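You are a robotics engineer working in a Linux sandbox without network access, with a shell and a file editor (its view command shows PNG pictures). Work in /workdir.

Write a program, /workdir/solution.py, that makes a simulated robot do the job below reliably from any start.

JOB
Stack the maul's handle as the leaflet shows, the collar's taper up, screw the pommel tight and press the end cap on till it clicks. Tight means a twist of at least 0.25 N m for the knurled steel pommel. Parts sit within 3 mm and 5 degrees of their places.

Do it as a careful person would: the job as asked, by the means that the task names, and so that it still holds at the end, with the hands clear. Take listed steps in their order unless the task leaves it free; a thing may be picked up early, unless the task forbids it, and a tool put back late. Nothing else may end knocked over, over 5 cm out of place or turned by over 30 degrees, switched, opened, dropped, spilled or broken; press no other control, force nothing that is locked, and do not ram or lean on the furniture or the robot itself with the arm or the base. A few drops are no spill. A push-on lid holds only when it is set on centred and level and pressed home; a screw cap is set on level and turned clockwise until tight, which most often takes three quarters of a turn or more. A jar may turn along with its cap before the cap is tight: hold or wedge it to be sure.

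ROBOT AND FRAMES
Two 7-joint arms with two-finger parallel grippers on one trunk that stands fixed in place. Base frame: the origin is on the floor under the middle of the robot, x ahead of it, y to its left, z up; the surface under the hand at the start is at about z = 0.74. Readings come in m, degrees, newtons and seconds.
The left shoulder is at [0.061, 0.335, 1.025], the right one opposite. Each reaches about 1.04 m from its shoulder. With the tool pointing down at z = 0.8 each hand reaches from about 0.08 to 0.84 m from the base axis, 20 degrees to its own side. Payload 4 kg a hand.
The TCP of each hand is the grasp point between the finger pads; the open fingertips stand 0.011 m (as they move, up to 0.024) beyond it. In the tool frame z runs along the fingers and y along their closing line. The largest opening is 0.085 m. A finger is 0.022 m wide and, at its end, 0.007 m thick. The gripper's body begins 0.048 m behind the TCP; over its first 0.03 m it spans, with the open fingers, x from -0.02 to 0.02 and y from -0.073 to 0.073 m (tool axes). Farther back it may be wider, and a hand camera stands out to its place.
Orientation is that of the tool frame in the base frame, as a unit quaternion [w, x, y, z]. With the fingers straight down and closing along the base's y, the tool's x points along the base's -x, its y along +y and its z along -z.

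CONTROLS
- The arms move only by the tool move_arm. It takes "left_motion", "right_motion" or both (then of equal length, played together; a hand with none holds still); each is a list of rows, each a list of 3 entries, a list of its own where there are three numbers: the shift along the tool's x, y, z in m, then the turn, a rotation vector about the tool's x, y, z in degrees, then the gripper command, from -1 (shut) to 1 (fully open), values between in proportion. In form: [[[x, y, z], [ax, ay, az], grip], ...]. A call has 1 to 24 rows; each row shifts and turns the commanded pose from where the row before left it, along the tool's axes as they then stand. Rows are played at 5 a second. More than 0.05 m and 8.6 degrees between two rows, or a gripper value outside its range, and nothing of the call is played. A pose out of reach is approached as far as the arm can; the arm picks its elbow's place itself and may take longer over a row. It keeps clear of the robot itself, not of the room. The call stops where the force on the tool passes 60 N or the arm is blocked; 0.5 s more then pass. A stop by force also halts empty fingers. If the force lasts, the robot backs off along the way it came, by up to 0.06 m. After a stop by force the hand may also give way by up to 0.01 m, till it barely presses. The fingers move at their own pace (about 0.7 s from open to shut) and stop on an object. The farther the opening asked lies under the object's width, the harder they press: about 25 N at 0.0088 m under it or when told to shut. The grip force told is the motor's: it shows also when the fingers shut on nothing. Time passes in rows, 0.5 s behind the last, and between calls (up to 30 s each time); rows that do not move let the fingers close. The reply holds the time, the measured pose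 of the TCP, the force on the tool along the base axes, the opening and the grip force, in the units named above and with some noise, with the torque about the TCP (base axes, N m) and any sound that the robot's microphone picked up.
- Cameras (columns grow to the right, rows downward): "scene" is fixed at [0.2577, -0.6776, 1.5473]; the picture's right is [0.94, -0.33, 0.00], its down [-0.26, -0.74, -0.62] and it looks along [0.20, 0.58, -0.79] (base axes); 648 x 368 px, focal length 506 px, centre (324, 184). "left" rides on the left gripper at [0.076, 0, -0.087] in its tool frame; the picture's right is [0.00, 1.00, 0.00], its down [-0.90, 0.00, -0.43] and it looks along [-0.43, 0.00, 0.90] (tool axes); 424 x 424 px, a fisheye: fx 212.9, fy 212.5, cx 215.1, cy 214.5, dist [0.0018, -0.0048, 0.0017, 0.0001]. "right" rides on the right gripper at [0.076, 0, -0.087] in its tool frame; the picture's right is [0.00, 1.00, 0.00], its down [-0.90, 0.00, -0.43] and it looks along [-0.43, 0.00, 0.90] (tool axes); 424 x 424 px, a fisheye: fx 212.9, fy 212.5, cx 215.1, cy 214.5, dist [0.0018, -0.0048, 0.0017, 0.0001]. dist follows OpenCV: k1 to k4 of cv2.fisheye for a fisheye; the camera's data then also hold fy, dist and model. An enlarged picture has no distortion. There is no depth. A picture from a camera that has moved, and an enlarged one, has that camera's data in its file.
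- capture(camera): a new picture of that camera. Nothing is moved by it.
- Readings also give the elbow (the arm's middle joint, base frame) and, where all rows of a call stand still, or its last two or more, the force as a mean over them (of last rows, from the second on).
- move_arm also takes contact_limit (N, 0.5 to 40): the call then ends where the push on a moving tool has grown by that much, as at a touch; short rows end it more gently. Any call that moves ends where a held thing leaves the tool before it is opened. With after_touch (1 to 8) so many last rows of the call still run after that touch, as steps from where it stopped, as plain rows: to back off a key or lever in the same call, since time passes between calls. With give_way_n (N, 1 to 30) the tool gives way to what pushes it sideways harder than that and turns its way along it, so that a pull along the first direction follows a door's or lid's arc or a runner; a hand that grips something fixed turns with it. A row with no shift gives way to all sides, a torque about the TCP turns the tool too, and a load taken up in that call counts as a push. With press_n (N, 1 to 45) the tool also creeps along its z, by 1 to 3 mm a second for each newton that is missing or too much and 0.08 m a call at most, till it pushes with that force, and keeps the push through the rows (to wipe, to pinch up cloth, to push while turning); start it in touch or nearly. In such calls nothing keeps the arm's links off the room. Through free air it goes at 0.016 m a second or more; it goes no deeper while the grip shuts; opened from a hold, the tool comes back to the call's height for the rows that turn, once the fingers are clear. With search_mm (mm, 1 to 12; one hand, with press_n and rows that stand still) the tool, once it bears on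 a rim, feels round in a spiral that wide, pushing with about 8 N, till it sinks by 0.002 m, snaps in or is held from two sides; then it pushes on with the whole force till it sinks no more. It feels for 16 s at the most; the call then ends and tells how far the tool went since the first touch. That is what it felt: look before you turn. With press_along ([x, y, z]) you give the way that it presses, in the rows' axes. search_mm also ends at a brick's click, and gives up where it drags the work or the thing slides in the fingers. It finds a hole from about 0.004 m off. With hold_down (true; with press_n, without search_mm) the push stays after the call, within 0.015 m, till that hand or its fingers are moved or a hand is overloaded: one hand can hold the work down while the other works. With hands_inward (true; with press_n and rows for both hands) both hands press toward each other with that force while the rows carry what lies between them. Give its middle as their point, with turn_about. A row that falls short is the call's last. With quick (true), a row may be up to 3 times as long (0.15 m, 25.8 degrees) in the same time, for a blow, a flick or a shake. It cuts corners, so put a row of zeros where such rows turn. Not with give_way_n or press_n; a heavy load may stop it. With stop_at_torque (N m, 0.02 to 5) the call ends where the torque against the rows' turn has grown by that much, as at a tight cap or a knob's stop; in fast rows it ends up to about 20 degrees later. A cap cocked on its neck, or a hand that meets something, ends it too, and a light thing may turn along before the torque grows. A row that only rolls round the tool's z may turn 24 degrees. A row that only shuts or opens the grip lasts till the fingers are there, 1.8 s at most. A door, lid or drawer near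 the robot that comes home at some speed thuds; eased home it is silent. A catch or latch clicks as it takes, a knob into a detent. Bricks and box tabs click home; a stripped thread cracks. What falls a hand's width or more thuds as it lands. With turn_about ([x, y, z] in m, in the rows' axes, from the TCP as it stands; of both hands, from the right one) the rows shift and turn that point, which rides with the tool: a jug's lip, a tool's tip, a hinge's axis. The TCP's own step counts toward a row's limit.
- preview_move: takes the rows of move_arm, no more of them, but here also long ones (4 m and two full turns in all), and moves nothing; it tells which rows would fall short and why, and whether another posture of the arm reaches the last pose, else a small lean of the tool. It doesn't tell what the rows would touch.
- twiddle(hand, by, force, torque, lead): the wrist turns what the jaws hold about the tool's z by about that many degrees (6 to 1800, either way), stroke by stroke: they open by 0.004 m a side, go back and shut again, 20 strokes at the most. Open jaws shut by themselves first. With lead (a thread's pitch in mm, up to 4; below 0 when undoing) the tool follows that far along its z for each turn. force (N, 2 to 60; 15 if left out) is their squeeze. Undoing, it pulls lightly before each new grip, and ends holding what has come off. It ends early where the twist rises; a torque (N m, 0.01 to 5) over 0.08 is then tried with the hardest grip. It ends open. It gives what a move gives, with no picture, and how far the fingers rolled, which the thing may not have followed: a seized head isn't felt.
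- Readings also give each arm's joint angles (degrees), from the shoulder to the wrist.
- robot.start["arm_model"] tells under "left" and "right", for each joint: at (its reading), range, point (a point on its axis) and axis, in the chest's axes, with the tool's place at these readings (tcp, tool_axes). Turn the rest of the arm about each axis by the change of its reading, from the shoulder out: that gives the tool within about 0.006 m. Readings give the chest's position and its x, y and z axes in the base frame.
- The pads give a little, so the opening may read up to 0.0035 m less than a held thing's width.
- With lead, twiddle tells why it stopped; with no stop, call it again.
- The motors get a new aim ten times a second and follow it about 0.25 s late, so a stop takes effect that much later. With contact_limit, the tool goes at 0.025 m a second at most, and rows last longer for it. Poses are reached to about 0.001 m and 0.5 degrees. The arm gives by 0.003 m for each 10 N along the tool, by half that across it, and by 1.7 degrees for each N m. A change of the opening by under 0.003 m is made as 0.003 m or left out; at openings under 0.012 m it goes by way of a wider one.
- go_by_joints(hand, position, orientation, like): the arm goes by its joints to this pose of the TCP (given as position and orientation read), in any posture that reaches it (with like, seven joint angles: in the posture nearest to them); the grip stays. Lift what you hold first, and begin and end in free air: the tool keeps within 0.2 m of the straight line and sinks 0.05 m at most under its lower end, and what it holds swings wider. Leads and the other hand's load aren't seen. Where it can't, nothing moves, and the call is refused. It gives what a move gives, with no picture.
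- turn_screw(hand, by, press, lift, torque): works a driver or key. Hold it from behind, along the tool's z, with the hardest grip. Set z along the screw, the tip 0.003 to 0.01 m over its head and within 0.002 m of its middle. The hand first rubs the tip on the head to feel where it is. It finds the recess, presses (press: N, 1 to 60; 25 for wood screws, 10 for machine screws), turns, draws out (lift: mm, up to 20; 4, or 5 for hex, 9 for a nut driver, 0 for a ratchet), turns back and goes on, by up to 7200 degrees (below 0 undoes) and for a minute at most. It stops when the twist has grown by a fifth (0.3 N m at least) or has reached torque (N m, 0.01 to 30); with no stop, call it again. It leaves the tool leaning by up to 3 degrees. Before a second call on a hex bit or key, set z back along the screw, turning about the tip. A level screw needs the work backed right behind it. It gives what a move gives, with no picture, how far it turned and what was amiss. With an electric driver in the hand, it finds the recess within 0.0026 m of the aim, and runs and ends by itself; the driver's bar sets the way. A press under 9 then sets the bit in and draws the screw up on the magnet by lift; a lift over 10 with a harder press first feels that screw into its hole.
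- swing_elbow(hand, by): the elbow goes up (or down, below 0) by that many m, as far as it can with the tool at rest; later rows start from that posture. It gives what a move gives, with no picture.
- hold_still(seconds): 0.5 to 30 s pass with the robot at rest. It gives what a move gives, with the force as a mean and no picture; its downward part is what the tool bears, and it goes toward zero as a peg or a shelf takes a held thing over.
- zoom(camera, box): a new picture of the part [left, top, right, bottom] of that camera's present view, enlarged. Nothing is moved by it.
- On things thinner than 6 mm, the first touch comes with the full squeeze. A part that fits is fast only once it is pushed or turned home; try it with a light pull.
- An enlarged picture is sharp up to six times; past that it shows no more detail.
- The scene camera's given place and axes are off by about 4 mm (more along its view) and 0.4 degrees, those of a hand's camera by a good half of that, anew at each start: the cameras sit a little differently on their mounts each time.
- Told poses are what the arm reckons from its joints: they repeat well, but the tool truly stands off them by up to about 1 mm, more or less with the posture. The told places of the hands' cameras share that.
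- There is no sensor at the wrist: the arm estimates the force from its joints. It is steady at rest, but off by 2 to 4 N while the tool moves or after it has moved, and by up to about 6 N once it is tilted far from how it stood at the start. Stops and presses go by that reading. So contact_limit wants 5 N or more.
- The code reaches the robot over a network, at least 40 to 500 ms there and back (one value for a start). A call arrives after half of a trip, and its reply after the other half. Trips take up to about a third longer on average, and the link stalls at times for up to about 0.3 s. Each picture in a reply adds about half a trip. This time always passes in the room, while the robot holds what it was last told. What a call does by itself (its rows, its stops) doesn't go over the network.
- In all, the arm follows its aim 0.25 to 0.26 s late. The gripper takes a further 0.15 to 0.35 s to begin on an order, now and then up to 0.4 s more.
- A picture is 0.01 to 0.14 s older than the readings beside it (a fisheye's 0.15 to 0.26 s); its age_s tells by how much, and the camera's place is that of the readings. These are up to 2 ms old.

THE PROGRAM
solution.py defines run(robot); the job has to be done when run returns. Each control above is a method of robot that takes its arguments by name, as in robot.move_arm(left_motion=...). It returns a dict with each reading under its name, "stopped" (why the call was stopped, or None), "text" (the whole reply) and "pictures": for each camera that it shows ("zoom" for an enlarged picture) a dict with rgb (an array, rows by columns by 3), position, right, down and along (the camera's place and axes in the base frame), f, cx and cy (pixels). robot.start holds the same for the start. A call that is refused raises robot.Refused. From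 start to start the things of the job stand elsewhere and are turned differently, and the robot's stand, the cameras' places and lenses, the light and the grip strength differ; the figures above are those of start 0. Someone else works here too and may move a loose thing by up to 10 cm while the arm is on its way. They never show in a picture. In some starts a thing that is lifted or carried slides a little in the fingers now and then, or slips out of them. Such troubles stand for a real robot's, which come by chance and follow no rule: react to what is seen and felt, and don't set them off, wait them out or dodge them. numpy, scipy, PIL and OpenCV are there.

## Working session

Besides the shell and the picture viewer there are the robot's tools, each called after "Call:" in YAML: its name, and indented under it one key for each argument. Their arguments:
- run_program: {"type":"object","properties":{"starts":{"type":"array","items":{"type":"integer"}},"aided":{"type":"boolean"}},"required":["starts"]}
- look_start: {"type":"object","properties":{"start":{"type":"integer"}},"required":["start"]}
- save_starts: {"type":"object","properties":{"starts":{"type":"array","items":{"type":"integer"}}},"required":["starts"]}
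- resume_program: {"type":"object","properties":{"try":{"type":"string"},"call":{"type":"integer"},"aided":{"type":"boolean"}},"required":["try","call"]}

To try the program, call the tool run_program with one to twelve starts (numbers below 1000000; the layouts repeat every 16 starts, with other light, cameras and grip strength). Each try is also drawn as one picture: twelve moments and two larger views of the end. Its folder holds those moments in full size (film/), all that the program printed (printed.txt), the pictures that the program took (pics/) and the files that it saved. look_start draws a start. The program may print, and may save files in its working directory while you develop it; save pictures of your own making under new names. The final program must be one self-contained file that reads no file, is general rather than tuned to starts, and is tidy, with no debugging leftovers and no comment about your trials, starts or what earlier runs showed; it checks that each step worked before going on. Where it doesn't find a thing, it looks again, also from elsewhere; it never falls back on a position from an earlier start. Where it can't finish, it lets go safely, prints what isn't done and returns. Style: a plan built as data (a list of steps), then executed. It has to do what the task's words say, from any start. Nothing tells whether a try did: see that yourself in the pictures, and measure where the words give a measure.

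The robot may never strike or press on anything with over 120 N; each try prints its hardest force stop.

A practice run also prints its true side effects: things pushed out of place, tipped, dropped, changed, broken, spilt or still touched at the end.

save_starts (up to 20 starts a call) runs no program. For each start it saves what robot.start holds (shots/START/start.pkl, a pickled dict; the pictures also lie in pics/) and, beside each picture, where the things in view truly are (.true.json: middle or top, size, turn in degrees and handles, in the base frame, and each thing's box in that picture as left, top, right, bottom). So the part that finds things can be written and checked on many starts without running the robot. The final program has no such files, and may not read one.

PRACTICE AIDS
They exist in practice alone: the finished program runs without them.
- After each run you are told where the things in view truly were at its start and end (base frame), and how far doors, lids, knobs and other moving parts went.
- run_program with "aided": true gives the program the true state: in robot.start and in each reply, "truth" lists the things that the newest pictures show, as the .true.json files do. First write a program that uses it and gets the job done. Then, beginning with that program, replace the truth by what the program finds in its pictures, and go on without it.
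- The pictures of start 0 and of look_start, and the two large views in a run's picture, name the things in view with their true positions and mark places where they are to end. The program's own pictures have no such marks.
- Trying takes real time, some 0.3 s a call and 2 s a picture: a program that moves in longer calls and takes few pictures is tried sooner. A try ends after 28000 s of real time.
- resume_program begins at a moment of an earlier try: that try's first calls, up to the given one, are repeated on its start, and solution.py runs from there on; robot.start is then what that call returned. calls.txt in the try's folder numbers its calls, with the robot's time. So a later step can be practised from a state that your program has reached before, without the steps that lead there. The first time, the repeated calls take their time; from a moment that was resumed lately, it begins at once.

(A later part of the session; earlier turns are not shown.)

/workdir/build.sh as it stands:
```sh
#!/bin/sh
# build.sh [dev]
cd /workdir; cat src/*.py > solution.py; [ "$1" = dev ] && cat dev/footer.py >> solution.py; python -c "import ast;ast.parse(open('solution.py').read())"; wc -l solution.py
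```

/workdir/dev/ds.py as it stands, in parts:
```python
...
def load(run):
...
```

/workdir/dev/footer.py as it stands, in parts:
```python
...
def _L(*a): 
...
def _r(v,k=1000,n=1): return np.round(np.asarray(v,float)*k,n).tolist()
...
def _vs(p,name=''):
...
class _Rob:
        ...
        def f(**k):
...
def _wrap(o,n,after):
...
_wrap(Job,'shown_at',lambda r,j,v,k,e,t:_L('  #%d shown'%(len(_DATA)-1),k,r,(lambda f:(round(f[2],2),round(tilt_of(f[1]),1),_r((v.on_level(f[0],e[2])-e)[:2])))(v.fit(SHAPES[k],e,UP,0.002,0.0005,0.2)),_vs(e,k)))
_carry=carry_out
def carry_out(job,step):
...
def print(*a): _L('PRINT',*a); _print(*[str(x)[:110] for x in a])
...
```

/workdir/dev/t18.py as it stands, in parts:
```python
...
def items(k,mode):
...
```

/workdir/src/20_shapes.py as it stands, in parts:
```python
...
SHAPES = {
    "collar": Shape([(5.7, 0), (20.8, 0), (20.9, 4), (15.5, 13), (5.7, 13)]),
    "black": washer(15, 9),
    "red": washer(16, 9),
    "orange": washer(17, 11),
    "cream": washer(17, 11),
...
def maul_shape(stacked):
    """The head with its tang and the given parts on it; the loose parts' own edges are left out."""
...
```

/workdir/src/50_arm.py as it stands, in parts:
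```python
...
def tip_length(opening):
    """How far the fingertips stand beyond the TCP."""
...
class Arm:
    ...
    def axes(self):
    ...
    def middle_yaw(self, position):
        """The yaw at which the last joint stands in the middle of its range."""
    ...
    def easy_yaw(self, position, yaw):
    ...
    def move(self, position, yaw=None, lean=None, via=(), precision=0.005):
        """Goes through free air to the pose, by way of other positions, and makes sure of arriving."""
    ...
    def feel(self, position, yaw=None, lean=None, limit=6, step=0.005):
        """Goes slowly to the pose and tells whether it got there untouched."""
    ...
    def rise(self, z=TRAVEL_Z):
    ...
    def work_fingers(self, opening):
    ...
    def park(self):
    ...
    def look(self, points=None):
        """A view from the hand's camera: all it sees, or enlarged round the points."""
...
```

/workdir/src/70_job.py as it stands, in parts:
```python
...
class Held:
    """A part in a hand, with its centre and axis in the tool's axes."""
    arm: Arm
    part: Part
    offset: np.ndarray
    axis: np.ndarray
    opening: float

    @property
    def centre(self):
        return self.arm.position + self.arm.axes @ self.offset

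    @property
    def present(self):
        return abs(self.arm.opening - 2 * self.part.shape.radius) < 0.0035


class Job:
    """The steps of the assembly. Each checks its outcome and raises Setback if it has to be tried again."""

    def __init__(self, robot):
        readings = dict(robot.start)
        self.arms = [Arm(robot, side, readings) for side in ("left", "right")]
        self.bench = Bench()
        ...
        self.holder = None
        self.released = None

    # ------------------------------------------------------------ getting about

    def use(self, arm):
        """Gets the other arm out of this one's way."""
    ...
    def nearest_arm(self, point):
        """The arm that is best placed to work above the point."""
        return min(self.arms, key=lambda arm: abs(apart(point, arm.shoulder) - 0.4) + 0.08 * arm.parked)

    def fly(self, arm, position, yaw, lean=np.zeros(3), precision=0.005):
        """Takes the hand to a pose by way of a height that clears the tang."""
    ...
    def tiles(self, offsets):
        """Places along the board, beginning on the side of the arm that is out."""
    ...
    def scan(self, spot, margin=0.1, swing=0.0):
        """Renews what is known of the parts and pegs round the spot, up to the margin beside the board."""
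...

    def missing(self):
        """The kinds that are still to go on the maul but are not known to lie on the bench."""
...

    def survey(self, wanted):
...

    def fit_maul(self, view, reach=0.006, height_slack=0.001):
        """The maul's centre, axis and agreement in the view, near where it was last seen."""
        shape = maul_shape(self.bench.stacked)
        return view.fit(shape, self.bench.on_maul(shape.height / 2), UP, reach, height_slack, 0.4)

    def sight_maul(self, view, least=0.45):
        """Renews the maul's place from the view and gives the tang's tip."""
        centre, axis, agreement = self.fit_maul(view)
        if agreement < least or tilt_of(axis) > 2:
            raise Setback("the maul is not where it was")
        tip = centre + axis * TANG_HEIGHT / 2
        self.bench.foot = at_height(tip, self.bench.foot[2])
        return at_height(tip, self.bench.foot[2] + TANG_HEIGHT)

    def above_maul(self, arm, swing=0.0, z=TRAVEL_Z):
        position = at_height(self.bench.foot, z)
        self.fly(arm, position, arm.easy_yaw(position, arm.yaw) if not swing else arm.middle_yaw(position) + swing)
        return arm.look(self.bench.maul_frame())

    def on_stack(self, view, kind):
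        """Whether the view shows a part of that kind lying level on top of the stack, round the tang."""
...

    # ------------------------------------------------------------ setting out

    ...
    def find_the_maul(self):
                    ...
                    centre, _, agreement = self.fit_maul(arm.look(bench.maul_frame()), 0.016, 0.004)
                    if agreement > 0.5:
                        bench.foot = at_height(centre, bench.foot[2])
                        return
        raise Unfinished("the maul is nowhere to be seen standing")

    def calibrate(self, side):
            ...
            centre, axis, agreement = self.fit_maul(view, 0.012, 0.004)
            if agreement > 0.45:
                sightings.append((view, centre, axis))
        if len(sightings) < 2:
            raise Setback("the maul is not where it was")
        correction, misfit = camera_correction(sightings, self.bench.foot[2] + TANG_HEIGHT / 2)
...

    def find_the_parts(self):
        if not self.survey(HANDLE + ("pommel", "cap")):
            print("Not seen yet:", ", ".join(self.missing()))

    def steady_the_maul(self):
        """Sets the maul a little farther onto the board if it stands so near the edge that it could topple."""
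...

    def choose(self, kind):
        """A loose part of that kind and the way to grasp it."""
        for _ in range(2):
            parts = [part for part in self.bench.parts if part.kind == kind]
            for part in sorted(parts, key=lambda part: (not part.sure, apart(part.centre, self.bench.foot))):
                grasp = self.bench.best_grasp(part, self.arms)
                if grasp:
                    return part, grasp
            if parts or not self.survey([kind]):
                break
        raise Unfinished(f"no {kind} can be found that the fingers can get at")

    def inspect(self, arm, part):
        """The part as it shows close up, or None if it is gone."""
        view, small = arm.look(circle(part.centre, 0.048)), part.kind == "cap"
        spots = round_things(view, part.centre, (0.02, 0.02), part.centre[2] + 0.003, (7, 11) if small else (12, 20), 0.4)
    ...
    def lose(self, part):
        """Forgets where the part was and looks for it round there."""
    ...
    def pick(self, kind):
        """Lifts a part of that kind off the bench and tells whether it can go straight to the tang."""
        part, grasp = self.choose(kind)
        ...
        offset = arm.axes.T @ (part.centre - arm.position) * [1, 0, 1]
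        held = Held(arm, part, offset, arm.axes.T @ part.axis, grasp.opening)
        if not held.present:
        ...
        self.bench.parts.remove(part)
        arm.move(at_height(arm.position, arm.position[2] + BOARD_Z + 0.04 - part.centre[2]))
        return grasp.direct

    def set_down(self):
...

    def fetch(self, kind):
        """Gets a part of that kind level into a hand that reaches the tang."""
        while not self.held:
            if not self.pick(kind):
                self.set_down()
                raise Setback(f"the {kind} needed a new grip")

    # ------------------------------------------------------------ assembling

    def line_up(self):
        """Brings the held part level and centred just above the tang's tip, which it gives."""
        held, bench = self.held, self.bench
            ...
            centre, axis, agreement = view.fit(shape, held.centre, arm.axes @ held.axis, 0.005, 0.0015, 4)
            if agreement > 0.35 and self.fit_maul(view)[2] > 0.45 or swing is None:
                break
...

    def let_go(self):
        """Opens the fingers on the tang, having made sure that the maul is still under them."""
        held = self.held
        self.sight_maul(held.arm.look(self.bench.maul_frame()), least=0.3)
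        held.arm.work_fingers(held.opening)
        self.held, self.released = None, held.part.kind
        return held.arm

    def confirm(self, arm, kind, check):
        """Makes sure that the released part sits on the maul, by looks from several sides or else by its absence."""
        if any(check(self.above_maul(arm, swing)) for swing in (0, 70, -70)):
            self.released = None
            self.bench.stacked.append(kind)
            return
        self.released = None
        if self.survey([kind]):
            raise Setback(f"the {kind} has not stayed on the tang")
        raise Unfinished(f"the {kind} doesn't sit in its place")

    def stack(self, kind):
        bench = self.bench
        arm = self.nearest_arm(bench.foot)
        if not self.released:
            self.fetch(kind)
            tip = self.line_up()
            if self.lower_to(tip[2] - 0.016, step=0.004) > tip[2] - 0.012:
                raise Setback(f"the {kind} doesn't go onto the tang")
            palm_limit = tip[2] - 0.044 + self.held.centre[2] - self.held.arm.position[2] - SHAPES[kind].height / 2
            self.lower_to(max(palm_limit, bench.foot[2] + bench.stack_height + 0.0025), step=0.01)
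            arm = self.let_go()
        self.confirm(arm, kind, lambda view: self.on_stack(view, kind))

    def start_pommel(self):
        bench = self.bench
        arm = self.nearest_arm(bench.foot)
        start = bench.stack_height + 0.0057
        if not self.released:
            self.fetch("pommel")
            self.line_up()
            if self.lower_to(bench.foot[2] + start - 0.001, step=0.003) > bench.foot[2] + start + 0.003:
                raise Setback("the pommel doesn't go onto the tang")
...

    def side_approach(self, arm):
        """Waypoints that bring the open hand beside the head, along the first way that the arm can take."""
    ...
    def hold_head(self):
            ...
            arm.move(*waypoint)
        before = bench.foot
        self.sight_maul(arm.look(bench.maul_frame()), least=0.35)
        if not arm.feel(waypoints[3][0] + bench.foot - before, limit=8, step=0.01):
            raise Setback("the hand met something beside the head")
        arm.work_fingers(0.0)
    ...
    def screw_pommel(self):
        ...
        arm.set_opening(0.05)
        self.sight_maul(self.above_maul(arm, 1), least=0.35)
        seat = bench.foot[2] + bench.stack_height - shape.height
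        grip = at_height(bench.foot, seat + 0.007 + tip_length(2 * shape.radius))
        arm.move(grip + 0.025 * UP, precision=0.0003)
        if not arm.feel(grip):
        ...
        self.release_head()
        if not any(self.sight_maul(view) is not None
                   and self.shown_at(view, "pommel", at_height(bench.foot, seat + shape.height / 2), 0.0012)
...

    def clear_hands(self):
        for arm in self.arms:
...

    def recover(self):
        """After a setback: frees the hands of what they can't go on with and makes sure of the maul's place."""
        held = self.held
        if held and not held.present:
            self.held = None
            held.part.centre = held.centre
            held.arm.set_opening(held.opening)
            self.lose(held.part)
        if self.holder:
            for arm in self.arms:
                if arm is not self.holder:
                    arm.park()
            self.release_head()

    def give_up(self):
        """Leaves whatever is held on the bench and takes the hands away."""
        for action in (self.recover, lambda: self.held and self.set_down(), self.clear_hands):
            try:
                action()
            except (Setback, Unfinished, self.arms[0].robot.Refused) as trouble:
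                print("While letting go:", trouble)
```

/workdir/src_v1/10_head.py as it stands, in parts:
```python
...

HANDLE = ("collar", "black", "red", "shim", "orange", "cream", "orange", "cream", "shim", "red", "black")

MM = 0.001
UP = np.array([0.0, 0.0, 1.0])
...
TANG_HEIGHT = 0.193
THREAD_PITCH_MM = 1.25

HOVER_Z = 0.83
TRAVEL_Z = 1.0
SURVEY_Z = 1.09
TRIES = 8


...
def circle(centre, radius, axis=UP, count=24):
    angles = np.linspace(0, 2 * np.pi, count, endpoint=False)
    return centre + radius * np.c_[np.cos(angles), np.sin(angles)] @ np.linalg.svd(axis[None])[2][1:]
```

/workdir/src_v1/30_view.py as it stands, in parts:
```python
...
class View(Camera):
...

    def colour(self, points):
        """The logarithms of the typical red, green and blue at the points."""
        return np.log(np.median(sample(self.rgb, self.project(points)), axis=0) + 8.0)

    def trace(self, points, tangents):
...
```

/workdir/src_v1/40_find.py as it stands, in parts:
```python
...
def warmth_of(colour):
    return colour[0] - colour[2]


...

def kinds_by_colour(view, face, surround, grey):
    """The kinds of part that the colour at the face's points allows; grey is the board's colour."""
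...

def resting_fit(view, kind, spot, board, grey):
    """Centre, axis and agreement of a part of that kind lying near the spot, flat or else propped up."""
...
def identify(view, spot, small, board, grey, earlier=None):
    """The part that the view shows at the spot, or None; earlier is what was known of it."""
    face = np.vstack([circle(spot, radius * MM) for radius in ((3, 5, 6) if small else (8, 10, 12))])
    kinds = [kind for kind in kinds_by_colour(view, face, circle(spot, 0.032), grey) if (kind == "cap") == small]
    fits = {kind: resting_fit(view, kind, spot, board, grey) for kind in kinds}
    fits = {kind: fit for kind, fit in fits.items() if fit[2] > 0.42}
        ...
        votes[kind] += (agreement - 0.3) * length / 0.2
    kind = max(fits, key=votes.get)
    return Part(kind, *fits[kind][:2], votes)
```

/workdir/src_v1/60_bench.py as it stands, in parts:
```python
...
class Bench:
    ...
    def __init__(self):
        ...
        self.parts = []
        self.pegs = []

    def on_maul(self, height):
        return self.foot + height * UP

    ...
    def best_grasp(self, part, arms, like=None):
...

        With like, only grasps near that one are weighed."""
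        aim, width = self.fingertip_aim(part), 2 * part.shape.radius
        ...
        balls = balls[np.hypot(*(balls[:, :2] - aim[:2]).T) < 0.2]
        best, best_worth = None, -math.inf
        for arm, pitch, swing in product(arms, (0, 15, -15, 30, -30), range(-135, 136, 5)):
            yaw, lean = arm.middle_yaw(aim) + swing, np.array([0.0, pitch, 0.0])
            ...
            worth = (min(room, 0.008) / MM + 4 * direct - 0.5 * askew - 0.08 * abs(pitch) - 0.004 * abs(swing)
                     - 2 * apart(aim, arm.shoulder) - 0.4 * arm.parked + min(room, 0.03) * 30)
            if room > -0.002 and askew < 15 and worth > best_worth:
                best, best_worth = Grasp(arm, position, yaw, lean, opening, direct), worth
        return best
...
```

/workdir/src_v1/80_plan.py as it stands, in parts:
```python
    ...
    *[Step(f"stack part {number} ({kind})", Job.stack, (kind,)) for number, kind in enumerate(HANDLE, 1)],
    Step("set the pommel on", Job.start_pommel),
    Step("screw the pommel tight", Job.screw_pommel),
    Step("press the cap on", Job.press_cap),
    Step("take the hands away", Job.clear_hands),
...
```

```bash
cd /workdir && python3 - <<'E'
def sub(p, old, new, count=1):
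    s=open(p).read(); assert s.count(old)>=1, (p,old); open(p,'w').write(s.replace(old,new,count))
def between(p, a, b, new):
    s=open(p).read(); i=s.index(a); j=s.index(b,i); open(p,'w').write(s[:i]+new+s[j:])

# ---- head
sub('src/10_head.py','''    return centre + radius * np.c_[np.cos(angles), np.sin(angles)] @ np.linalg.svd(axis[None])[2][1:]
''','''    return centre + radius * np.c_[np.cos(angles), np.sin(angles)] @ np.linalg.svd(axis[None])[2][1:]


def circles(centre, radii):
    return np.vstack([circle(centre, radius) for radius in radii])
''')
# ---- view
sub('src/30_view.py','''    def colour(self, points):
        """The logarithms of the typical red, green and blue at the points."""
        return np.log(np.median(sample(self.rgb, self.project(points)), axis=0) + 8.0)
''','''    def colours(self, points):
        """The logarithms of red, green and blue at each of the points."""
        return np.log(sample(cv2.GaussianBlur(self.rgb, (0, 0), 0.8), self.project(points)) + 8.0)

    def colour(self, points):
        return np.median(self.colours(points), axis=0)
''')
# ---- find
sub('src/40_find.py','''    return colour[0] - colour[2]
''','''    return colour[..., 0] - colour[..., 2]
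''')
between('src/40_find.py','def kinds_by_colour','def resting_fit','''def kinds_by_colour(view, top, radius, surround, grey):
    """The kinds of part that the colours of a top face allow; grey is the board's colour."""
    colour = view.colour(circles(top, radius * np.array([0.5, 0.62, 0.75])))
    red, green, blue = colour - grey
    warmth, light = red - blue, colour.max() - view.colour(surround).max()
    hue = (red - green) / max(warmth, 0.1)
    if warmth > 0.2 and hue > 0.76:
        return ["red"]
    if warmth > 0.3:
        return ["orange"] * int(hue > 0.36) + ["collar", "shim"] * int(hue < 0.42) + ["cap"] * int(hue < 0.345)
    # Glare whitens a brass face but leaves its walls yellow.
    warmest = np.percentile(warmth_of(view.colours(circles(top, radius * np.linspace(0.05, 1.25, 40))) - grey), 97)
    pale = ["cream"] + ["collar", "shim"] * int(warmest > 0.28)
    return ["pommel"] + ["black"] * int(light < 0.3) + pale * int(light > -0.15)


''')
between('src/40_find.py','    face = np.vstack([circle(spot, radius * MM)','    fits = {kind: resting_fit','''    kinds = kinds_by_colour(view, spot, 0.008 if small else 0.016, circle(spot, 0.032), grey)
    kinds = [kind for kind in kinds if (kind == "cap") == small]
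''')
sub('src/40_find.py','''    kind = max(fits, key=votes.get)
    return Part(kind, *fits[kind][:2], votes)
''','''    kind = max(votes, key=votes.get)
    return Part(kind, *fits[kind][:2], votes) if kind in fits else None
''')
# ---- bench
sub('src/60_bench.py','''        self.pegs = []

''','''        self.pegs = []
        self.tried = []

''')
sub('src/60_bench.py','''    @property
    def stack_height(self):
        return HEAD_HEIGHT + sum(SHAPES[kind].height for kind in self.stacked if kind != "cap")
''','''    @property
    def round_tang(self):
        return [kind for kind in self.stacked if kind != "cap"]

    @property
    def stack_height(self):
        return HEAD_HEIGHT + sum(SHAPES[kind].height for kind in self.round_tang)

    def loose(self, kind):
        return [part for part in self.parts if part.kind == kind]

    def lacking(self, kind):
        """How many more parts of that kind have to lie on the bench than are known to."""
        return PARTS.count(kind) - self.stacked.count(kind) - len(self.loose(kind))
''')
sub('src/10_head.py','''"shim", "red", "black")
''','''"shim", "red", "black")
PARTS = HANDLE + ("pommel", "cap")
''')
sub('src/60_bench.py','''        With like, only grasps near that one are weighed."""''','''        Turns of the hand that were tried there before count for less. With like, only grasps near that one count."""''')
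sub('src/60_bench.py','''        best, best_worth = None, -math.inf
''','''        tried = [] if like else [yaw for place, yaw in self.tried if apart(place, part.centre) < 0.015]
        best, best_worth = None, -math.inf
''')
sub('src/60_bench.py','''                     - 2 * apart(aim, arm.shoulder) - 0.4 * arm.parked + min(room, 0.03) * 30)
''','''                     - 2 * apart(aim, arm.shoulder) - 0.4 * arm.parked + min(room, 0.03) * 30
                     - 3 * sum(heading(yaw) @ heading(other) > 0.75 for other in tried))
''')
# ---- job
J='src/70_job.py'
sub(J,'''    """A part in a hand, with its centre and axis in the tool's axes."""
    arm: Arm
    part: Part
    offset: np.ndarray
    axis: np.ndarray
    opening: float
''','''    """A part in a hand, with its centre and axis in the tool's axes; opening and direct are its grasp's."""
    arm: Arm
    part: Part
    offset: np.ndarray
    axis: np.ndarray
    opening: float
    direct: bool
''')
sub(J,'''        self.released = None

    # ---''','''        self.released = None
        self.maul_lost = False
        self.clicked = False

    # ---''')
sub(J,'''        """The arm that is best placed to work above the point."""
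''','''        """The arm that is best placed to work above the point; one that holds a part stays out."""
        if self.held:
            return self.held.arm
''')
between(J,'    def missing(self):','    def fit_maul','''    def survey(self, enough):
        """Looks over the bench, from ever other places and ever wider, until enough() says so, which it tells."""
        bench = self.bench
        for margin, swing, offsets in ((0.04, 0, (0.29, 0.09, -0.09, -0.29)),
                                       (0.12, 70, (0.42, 0.2, 0.0, -0.2, -0.42)),
                                       (0.25, 140, (0.5, 0.3, 0.1, -0.1, -0.3, -0.5))):
            for part in bench.parts:
                if bench.lacking(part.kind) < 0:
                    part.votes.clear()
            for spot in self.tiles(offsets):
                if enough():
                    return True
                self.scan(spot, margin, swing)
        return enough()

''')
between(J,'    def fit_maul','    def above_maul','''    def fit_maul(self, view, reach=0.006, height_slack=0.001):
        """The maul's centre, axis and agreement in the view, near where it was last seen."""
        shape = maul_shape(self.bench.round_tang)
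        return view.fit(shape, self.bench.on_maul(shape.height / 2), UP, reach, height_slack, 0.4)

    def tang_tip(self, view, least):
        """Where the view shows the tang's tip; least is the agreement asked for."""
        centre, axis, agreement = self.fit_maul(view)
        if agreement < least or tilt_of(axis) > 2:
            self.maul_lost = True
            raise Setback("the maul is not where it was")
        return at_height(centre + axis * TANG_HEIGHT / 2, self.bench.foot[2] + TANG_HEIGHT)

    def sight_maul(self, view):
        """Renews the maul's place from a clear view and gives the tang's tip."""
        tip = self.tang_tip(view, CLEARLY)
        self.bench.foot = tip - TANG_HEIGHT * UP
        return tip

''')
sub('src/10_head.py','TRIES = 8\n','CLEARLY = 0.42\nFAINTLY = 0.3\nTRIES = 8\n')
between(J,'    def above_maul','    # ------------------------------------------------------------ setting out','''    def above_maul(self, arm, swing=0.0):
        """A view of the whole maul from above it, with the wrist as it is or else swung from its middle."""
        position = at_height(self.bench.foot, TRAVEL_Z)
        self.fly(arm, position, arm.middle_yaw(position) + swing if swing else arm.easy_yaw(position, arm.yaw))
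        return arm.look(self.bench.maul_frame())

    def shows_on_maul(self, arm, kind, height, tolerance=0.0016):
        """Whether a look from one of three sides shows that kind of part level on the tang, its underside that high."""
        shape, sighted = SHAPES[kind], False
        for swing in (0, 70, -70):
            view = self.above_maul(arm, swing)
            if self.fit_maul(view)[2] < CLEARLY and (sighted or swing != -70):
                continue
            sighted = True
            self.sight_maul(view)
            expected = self.bench.on_maul(height + shape.height / 2)
            centre, axis, agreement = view.fit(shape, expected, UP, 0.002, 0.0005, 0.2)
            kinds = kinds_by_colour(view, centre + axis * shape.height / 2, shape.radius,
                                    circle(self.bench.foot, 0.045), arm.grey)
            if kind in kinds and agreement > 0.35 and apart(view.on_level(centre, expected[2]), expected) < tolerance:
                return True
        return False

''')
sub(J,'''                    if agreement > 0.5:
                        bench.foot = at_height(centre, bench.foot[2])
                        return
''','''                    if agreement > CLEARLY + 0.04:
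                        bench.foot, self.maul_lost = at_height(centre, bench.foot[2]), False
                        return
''')
sub(J,'''            if agreement > 0.45:
                sightings.append((view, centre, axis))
        if len(sightings) < 2:
''','''            if agreement > CLEARLY:
                sightings.append((view, centre, axis))
        if len(sightings) < 2:
            self.maul_lost = True
''')
between(J,'    def find_the_parts','    def steady_the_maul','''    def find_the_parts(self):
        if not self.survey(lambda: all(self.bench.lacking(kind) <= 0 for kind in SHAPES)):
            print("Not seen yet:", ", ".join(kind for kind in SHAPES if self.bench.lacking(kind) > 0))

''')
between(J,'    def choose','    def inspect','''    def choose(self, kind):
        """A loose part of that kind and the way to grasp it."""
        bench = self.bench
        if not self.survey(lambda: bool(bench.loose(kind))):
            raise Unfinished(f"no {kind} can be found")
        parts = sorted(bench.loose(kind), key=lambda part: (not part.sure, apart(part.centre, bench.foot)))
        for part in parts:
            grasp = bench.best_grasp(part, self.arms)
            if grasp:
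                bench.tried.append((part.centre, grasp.yaw))
                return part, grasp
        self.lose(parts[0])
        raise Setback(f"the fingers can't get at the {kind}")

''')
sub(J,'''        """Lifts a part of that kind off the bench and tells whether it can go straight to the tang."""''','''        """Lifts a part of that kind off the bench."""''')
sub(J,'arm.axes.T @ part.axis, grasp.opening)','arm.axes.T @ part.axis, grasp.opening, grasp.direct)')
sub(J,'''part.centre[2]))
        return grasp.direct
''','''part.centre[2]))
''')
between(J,'    def fetch','    # ------------------------------------------------------------ assembling','''    def fetch(self, kind):
        """Gets a part of that kind level into a hand that reaches the tang, by way of the board if need be."""
        for _ in range(3):
            if not self.held:
                self.pick(kind)
            if self.held.direct:
                return
            self.set_down()
        raise Setback(f"the {kind} doesn't come to lie level")

''')
sub(J,'self.fit_maul(view)[2] > 0.45 or swing is None','self.fit_maul(view)[2] > CLEARLY or swing is None')
between(J,'    def let_go','    def side_approach','''    def let_go(self):
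        """Opens the fingers on the tang, having made sure that the maul is still under them."""
        held = self.held
        self.tang_tip(held.arm.look(self.bench.maul_frame()), FAINTLY)
        held.arm.work_fingers(held.opening)
        self.held, self.released = None, held.arm

    def put_on(self, kind, seat, thread_on):
        """Fetches a part, has thread_on lower it from above the tang's tip, and makes sure that it sits at its seat."""
        if not self.released:
            self.fetch(kind)
            thread_on(self.line_up())
            self.let_go()
        seated = self.shows_on_maul(self.released, kind, seat)
        self.released = None
        if seated:
            self.bench.stacked.append(kind)
        elif self.survey(lambda: self.bench.lacking(kind) <= 0):
            raise Setback(f"the {kind} has not stayed on the tang")
        else:
            raise Unfinished(f"the {kind} doesn't sit in its place")

    def stack(self, kind):
        bench = self.bench

        def thread_on(tip):
            if self.lower_to(tip[2] - 0.016, step=0.004) > tip[2] - 0.012:
                raise Setback(f"the {kind} doesn't go onto the tang")
            palm_limit = tip[2] - 0.044 + self.held.centre[2] - self.held.arm.position[2] - SHAPES[kind].height / 2
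            self.lower_to(max(palm_limit, bench.foot[2] + bench.stack_height + 0.0025), step=0.01)

        self.put_on(kind, bench.stack_height, thread_on)

    def set_pommel_on(self):
        seat = self.bench.stack_height + THREAD_START

        def thread_on(tip):
            z = tip[2] - TANG_HEIGHT + seat
            if self.lower_to(z - 0.001, step=0.003) > z + 0.003:
                raise Setback("the pommel doesn't go onto the tang")

        self.put_on("pommel", seat, thread_on)

''')
sub('src/10_head.py','THREAD_PITCH_MM = 1.25\n','THREAD_PITCH_MM = 1.25\nTHREAD_START = 0.0057\nCAP_SEAT = 0.1855\n')
sub(J,'''        before = bench.foot
        self.sight_maul(arm.look(bench.maul_frame()), least=0.35)
        if not arm.feel(waypoints[3][0] + bench.foot - before, limit=8, step=0.01):
''','''        self.tang_tip(arm.look(bench.maul_frame()), FAINTLY)
        if not arm.feel(waypoints[3][0], limit=8, step=0.01):
''')
sub(J,'''        self.sight_maul(self.above_maul(arm, 1), least=0.35)
        seat = bench.foot[2] + bench.stack_height - shape.height
        grip = at_height(bench.foot, seat + 0.007 + tip_length(2 * shape.radius))
''','''        tip = self.tang_tip(self.above_maul(arm, 1), FAINTLY)
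        seat = bench.stack_height - shape.height
        grip = at_height(tip, bench.foot[2] + seat + 0.007 + tip_length(2 * shape.radius))
''')
between(J,'        if not any(self.sight_maul(view) is not None','    def clear_hands','''        if not self.shows_on_maul(arm, "pommel", seat, tolerance=0.0012):
            raise Setback("the pommel is not down on the stack")

    def push_cap(self, push):
        """Makes the push and listens for the cap's click."""
        for arm in self.arms:
            arm.sounds.clear()
        try:
            push()
        finally:
            self.clicked |= any("snap" in sound or "click" in sound for arm in self.arms for sound in arm.sounds)

    def set_cap_on(self):
        def thread_on(tip):
            z = tip[2] - TANG_HEIGHT + CAP_SEAT
            if self.lower_to(z + 0.001, step=0.002) > z + 0.004:
                raise Setback("the cap doesn't go onto the tang")
            self.lower_to(z - 0.009, limit=20, step=0.001)

        self.put_on("cap", CAP_SEAT, lambda tip: self.push_cap(lambda: thread_on(tip)))

    def press_cap(self):
        """Presses the cap home with the shut fingertips, unless it has clicked already as it was set on."""
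        if self.clicked:
            return
        arm = self.nearest_arm(self.bench.foot)
        tip = self.sight_maul(self.above_maul(arm))
        top = tip + (CAP_SEAT - TANG_HEIGHT + SHAPES["cap"].height + tip_length(0.0)) * UP
        arm.work_fingers(0.0)
        arm.move(top + 0.012 * UP, precision=0.0004)
        self.push_cap(lambda: arm.feel(top - 0.01 * UP, limit=30, step=0.001))
        arm.rise()
        arm.work_fingers(0.04)
        if not (self.shows_on_maul(arm, "cap", CAP_SEAT) and self.clicked):
            raise Setback("the cap doesn't click")

''')
between(J,'    def recover','    def give_up','''    def recover(self):
        """After a setback: frees the hands of what they can't go on with and looks for what has got lost."""
        held = self.held
        if held and not held.present:
            self.held = None
            held.arm.work_fingers(held.opening)
            held.part.centre = held.centre
            if apart(held.centre, self.bench.foot) < 0.006:
                self.released = held.arm
            else:
                self.lose(held.part)
        if self.holder:
            for arm in self.arms:
                if arm is not self.holder:
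                    arm.park()
            self.release_head()
        if self.maul_lost:
            self.find_the_maul()

''')
sub('src/80_plan.py','''    Step("set the pommel on", Job.start_pommel),''','''    Step("set the pommel on", Job.set_pommel_on),''')
sub('src/80_plan.py','''    Step("press the cap on", Job.press_cap),''','''    Step("set the cap on", Job.set_cap_on),
    Step("press the cap home", Job.press_cap),''')
E
grep -n "shown_at\|on_stack\|missing\|least" src/*.py dev/footer.py
```

```text
src/40_find.py:68:def round_things(view, middle, half, z, radii, least):
src/40_find.py:83:    peaks = (score == ndimage.maximum_filter(score, radii[0] + radii[1])) & (score > least)
src/50_arm.py:14:    """The least gap between balls (x, y, z, radius) and the hand whose fingers close from the opening to the width."""
src/70_job.py:91:        def found(radii, least):
src/70_job.py:92:            return [point for point in round_things(wide, spot, half + 0.02, BOARD_Z + 0.009, radii, least)
src/70_job.py:138:    def tang_tip(self, view, least):
src/70_job.py:139:        """Where the view shows the tang's tip; least is the agreement asked for."""
src/70_job.py:141:        if agreement < least or tilt_of(axis) > 2:
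dev/footer.py:46:_wrap(Job,'shown_at',lambda r,j,v,k,e,t:_L('  #%d shown'%(len(_DATA)-1),k,r,(lambda f:(round(f[2],2),round(tilt_of(f[1]),1),_r((v.on_level(f[0],e[2])-e)[:2])))(v.fit(SHAPES[k],e,UP,0.002,0.0005,0.2)),_vs(e,k)))
```

```bash
cd /workdir && cat > dev/ed.py <<'E'
def sub(p, old, new, count=1):
    s=open(p).read(); assert s.count(old)>=1, (p,old); open(p,'w').write(s.replace(old,new,count))
def between(p, a, b, new):
    s=open(p).read(); i=s.index(a); j=s.index(b,i); open(p,'w').write(s[:i]+new+s[j:])
J='src/70_job.py'
E
python3 - <<'E'
exec(open('dev/ed.py').read())
sub('src/40_find.py','''        return ["orange"] * int(hue > 0.36) + ["collar", "shim"] * int(hue < 0.42) + ["cap"] * int(hue < 0.345)
    # Glare whitens a brass face but leaves its walls yellow.
    warmest = np.percentile(warmth_of(view.colours(circles(top, radius * np.linspace(0.05, 1.25, 40))) - grey), 97)
    pale = ["cream"] + ["collar", "shim"] * int(warmest > 0.28)
    return ["pommel"] + ["black"] * int(light < 0.3) + pale * int(light > -0.15)
''','''        allowed = {"orange": hue > 0.36, "collar": hue < 0.42, "shim": hue < 0.42, "cap": hue < 0.36 and warmth > 0.55}
    else:
        # Glare whitens a brass face but leaves its walls yellow.
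        warmths = warmth_of(view.colours(circles(top, radius * np.linspace(0.05, 1.25, 40))) - grey)
        glaring = light > -0.15 and np.percentile(warmths, 97) > 0.28
        allowed = {"pommel": True, "black": light < 0.3, "cream": light > -0.15, "collar": glaring, "shim": glaring}
    return [kind for kind in allowed if allowed[kind]]
''')
between(J,'    def shows_on_maul','    # ------------------------------------------------------------ setting out','''    def seated_in(self, view, grey, kind, seat, tolerance):
        """Whether the view shows that kind of part level on the tang, its underside at the seat's height."""
        self.sight_maul(view)
        shape = SHAPES[kind]
        expected = self.bench.on_maul(seat + shape.height / 2)
        centre, axis, agreement = view.fit(shape, expected, UP, 0.002, 0.0005, 0.2)
        kinds = kinds_by_colour(view, centre + axis * shape.height / 2, shape.radius, circle(self.bench.foot, 0.045), grey)
        return kind in kinds and agreement > 0.35 and apart(view.on_level(centre, expected[2]), expected) < tolerance

    def seated(self, arm, kind, seat, tolerance=0.0016):
        return any(self.seated_in(self.above_maul(arm, swing), arm.grey, kind, seat, tolerance) for swing in (0, 70, -70))

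''')
s=open(J).read().replace('self.shows_on_maul(','self.seated('); open(J,'w').write(s)
sub(J,'''            held.part.centre = held.centre
            if apart(held.centre, self.bench.foot) < 0.006:
                self.released = held.arm
            else:
                self.lose(held.part)
''','''            held.part.centre = held.centre
            self.lose(held.part)
            if apart(held.part.centre, self.bench.foot) < 0.006 and self.bench.lacking(held.part.kind) > 0:
                self.released = held.arm
''')
between('dev/footer.py',"_wrap(Job,'shown_at'","_carry=carry_out",'''def _seated(r,j,v,g,k,seat,t):
    e=j.bench.on_maul(seat+SHAPES[k].height/2); f=v.fit(SHAPES[k],e,UP,0.002,0.0005,0.2)
    _L('  #%d shown'%(len(_DATA)-1),k,r,round(f[2],2),round(tilt_of(f[1]),1),_r((v.on_level(f[0],e[2])-e)[:2]),_vs(e,k))
_wrap(Job,'seated_in',_seated)
''')
E
cat > dev/t23.py <<'E'
# identify() on all labelled samples
from lib import *
from multiprocessing import Pool
R=pickle.load(open('../v/feat.pkl','rb'))
def one(run):
    D=load(run); out=[]
    b=next((Board(*d['board']) for d in D[::-1] if d.get('board')),None) or find_board([View(d['pic']) for d in D if d['tag']=='raw'])
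    for r in R:
        if r['run']!=run: continue
        d=D[r['i']]; v=View(d['pic'],d.get('corr',np.zeros(6)))
        spot=v.on_level(r['c']+SHAPES[r['k']].height/3*UP,0.763)
        p=identify(v,spot,r['k']=='cap',b,r['g'])
        out.append((run,r['i'],r['k'],p and p.kind,p and p.sure,p and round(tilt_of(p.axis)),p and round(apart(p.centre,r['c'])*1000,1),p and {k:round(float(x),2) for k,x in p.votes.items()}))
    return out
if __name__=='__main__':
    with Pool(2) as p: O=sum(p.map(one,sorted({r['run'] for r in R})),[])
    print(len(O),'unsure',Counter(o[2] for o in O if o[2]==o[3] and not o[4]))
    for o in O:
        if o[2]!=o[3] or o[5]>4 or o[6]>3: print(o)
E
cd dev; OMP_NUM_THREADS=1 python3 t23.py
```

```text
383 unsure Counter({'shim': 9, 'cream': 4, 'black': 2, 'cap': 1, 'collar': 1})
('015_start100', 67, 'pommel', 'pommel', np.True_, 25, 3.5, {'pommel': 0.27})
('019_start17', 76, 'black', 'black', np.True_, 5, 0.9, {'black': 0.34})
('019_start17', 77, 'black', 'black', np.True_, 6, 1.0, {'black': 0.37})
```

```bash
cd /workdir && ./build.sh dev && python3 -c "import solution" && rm -f log.txt
```

```text
1502 solution.py
```

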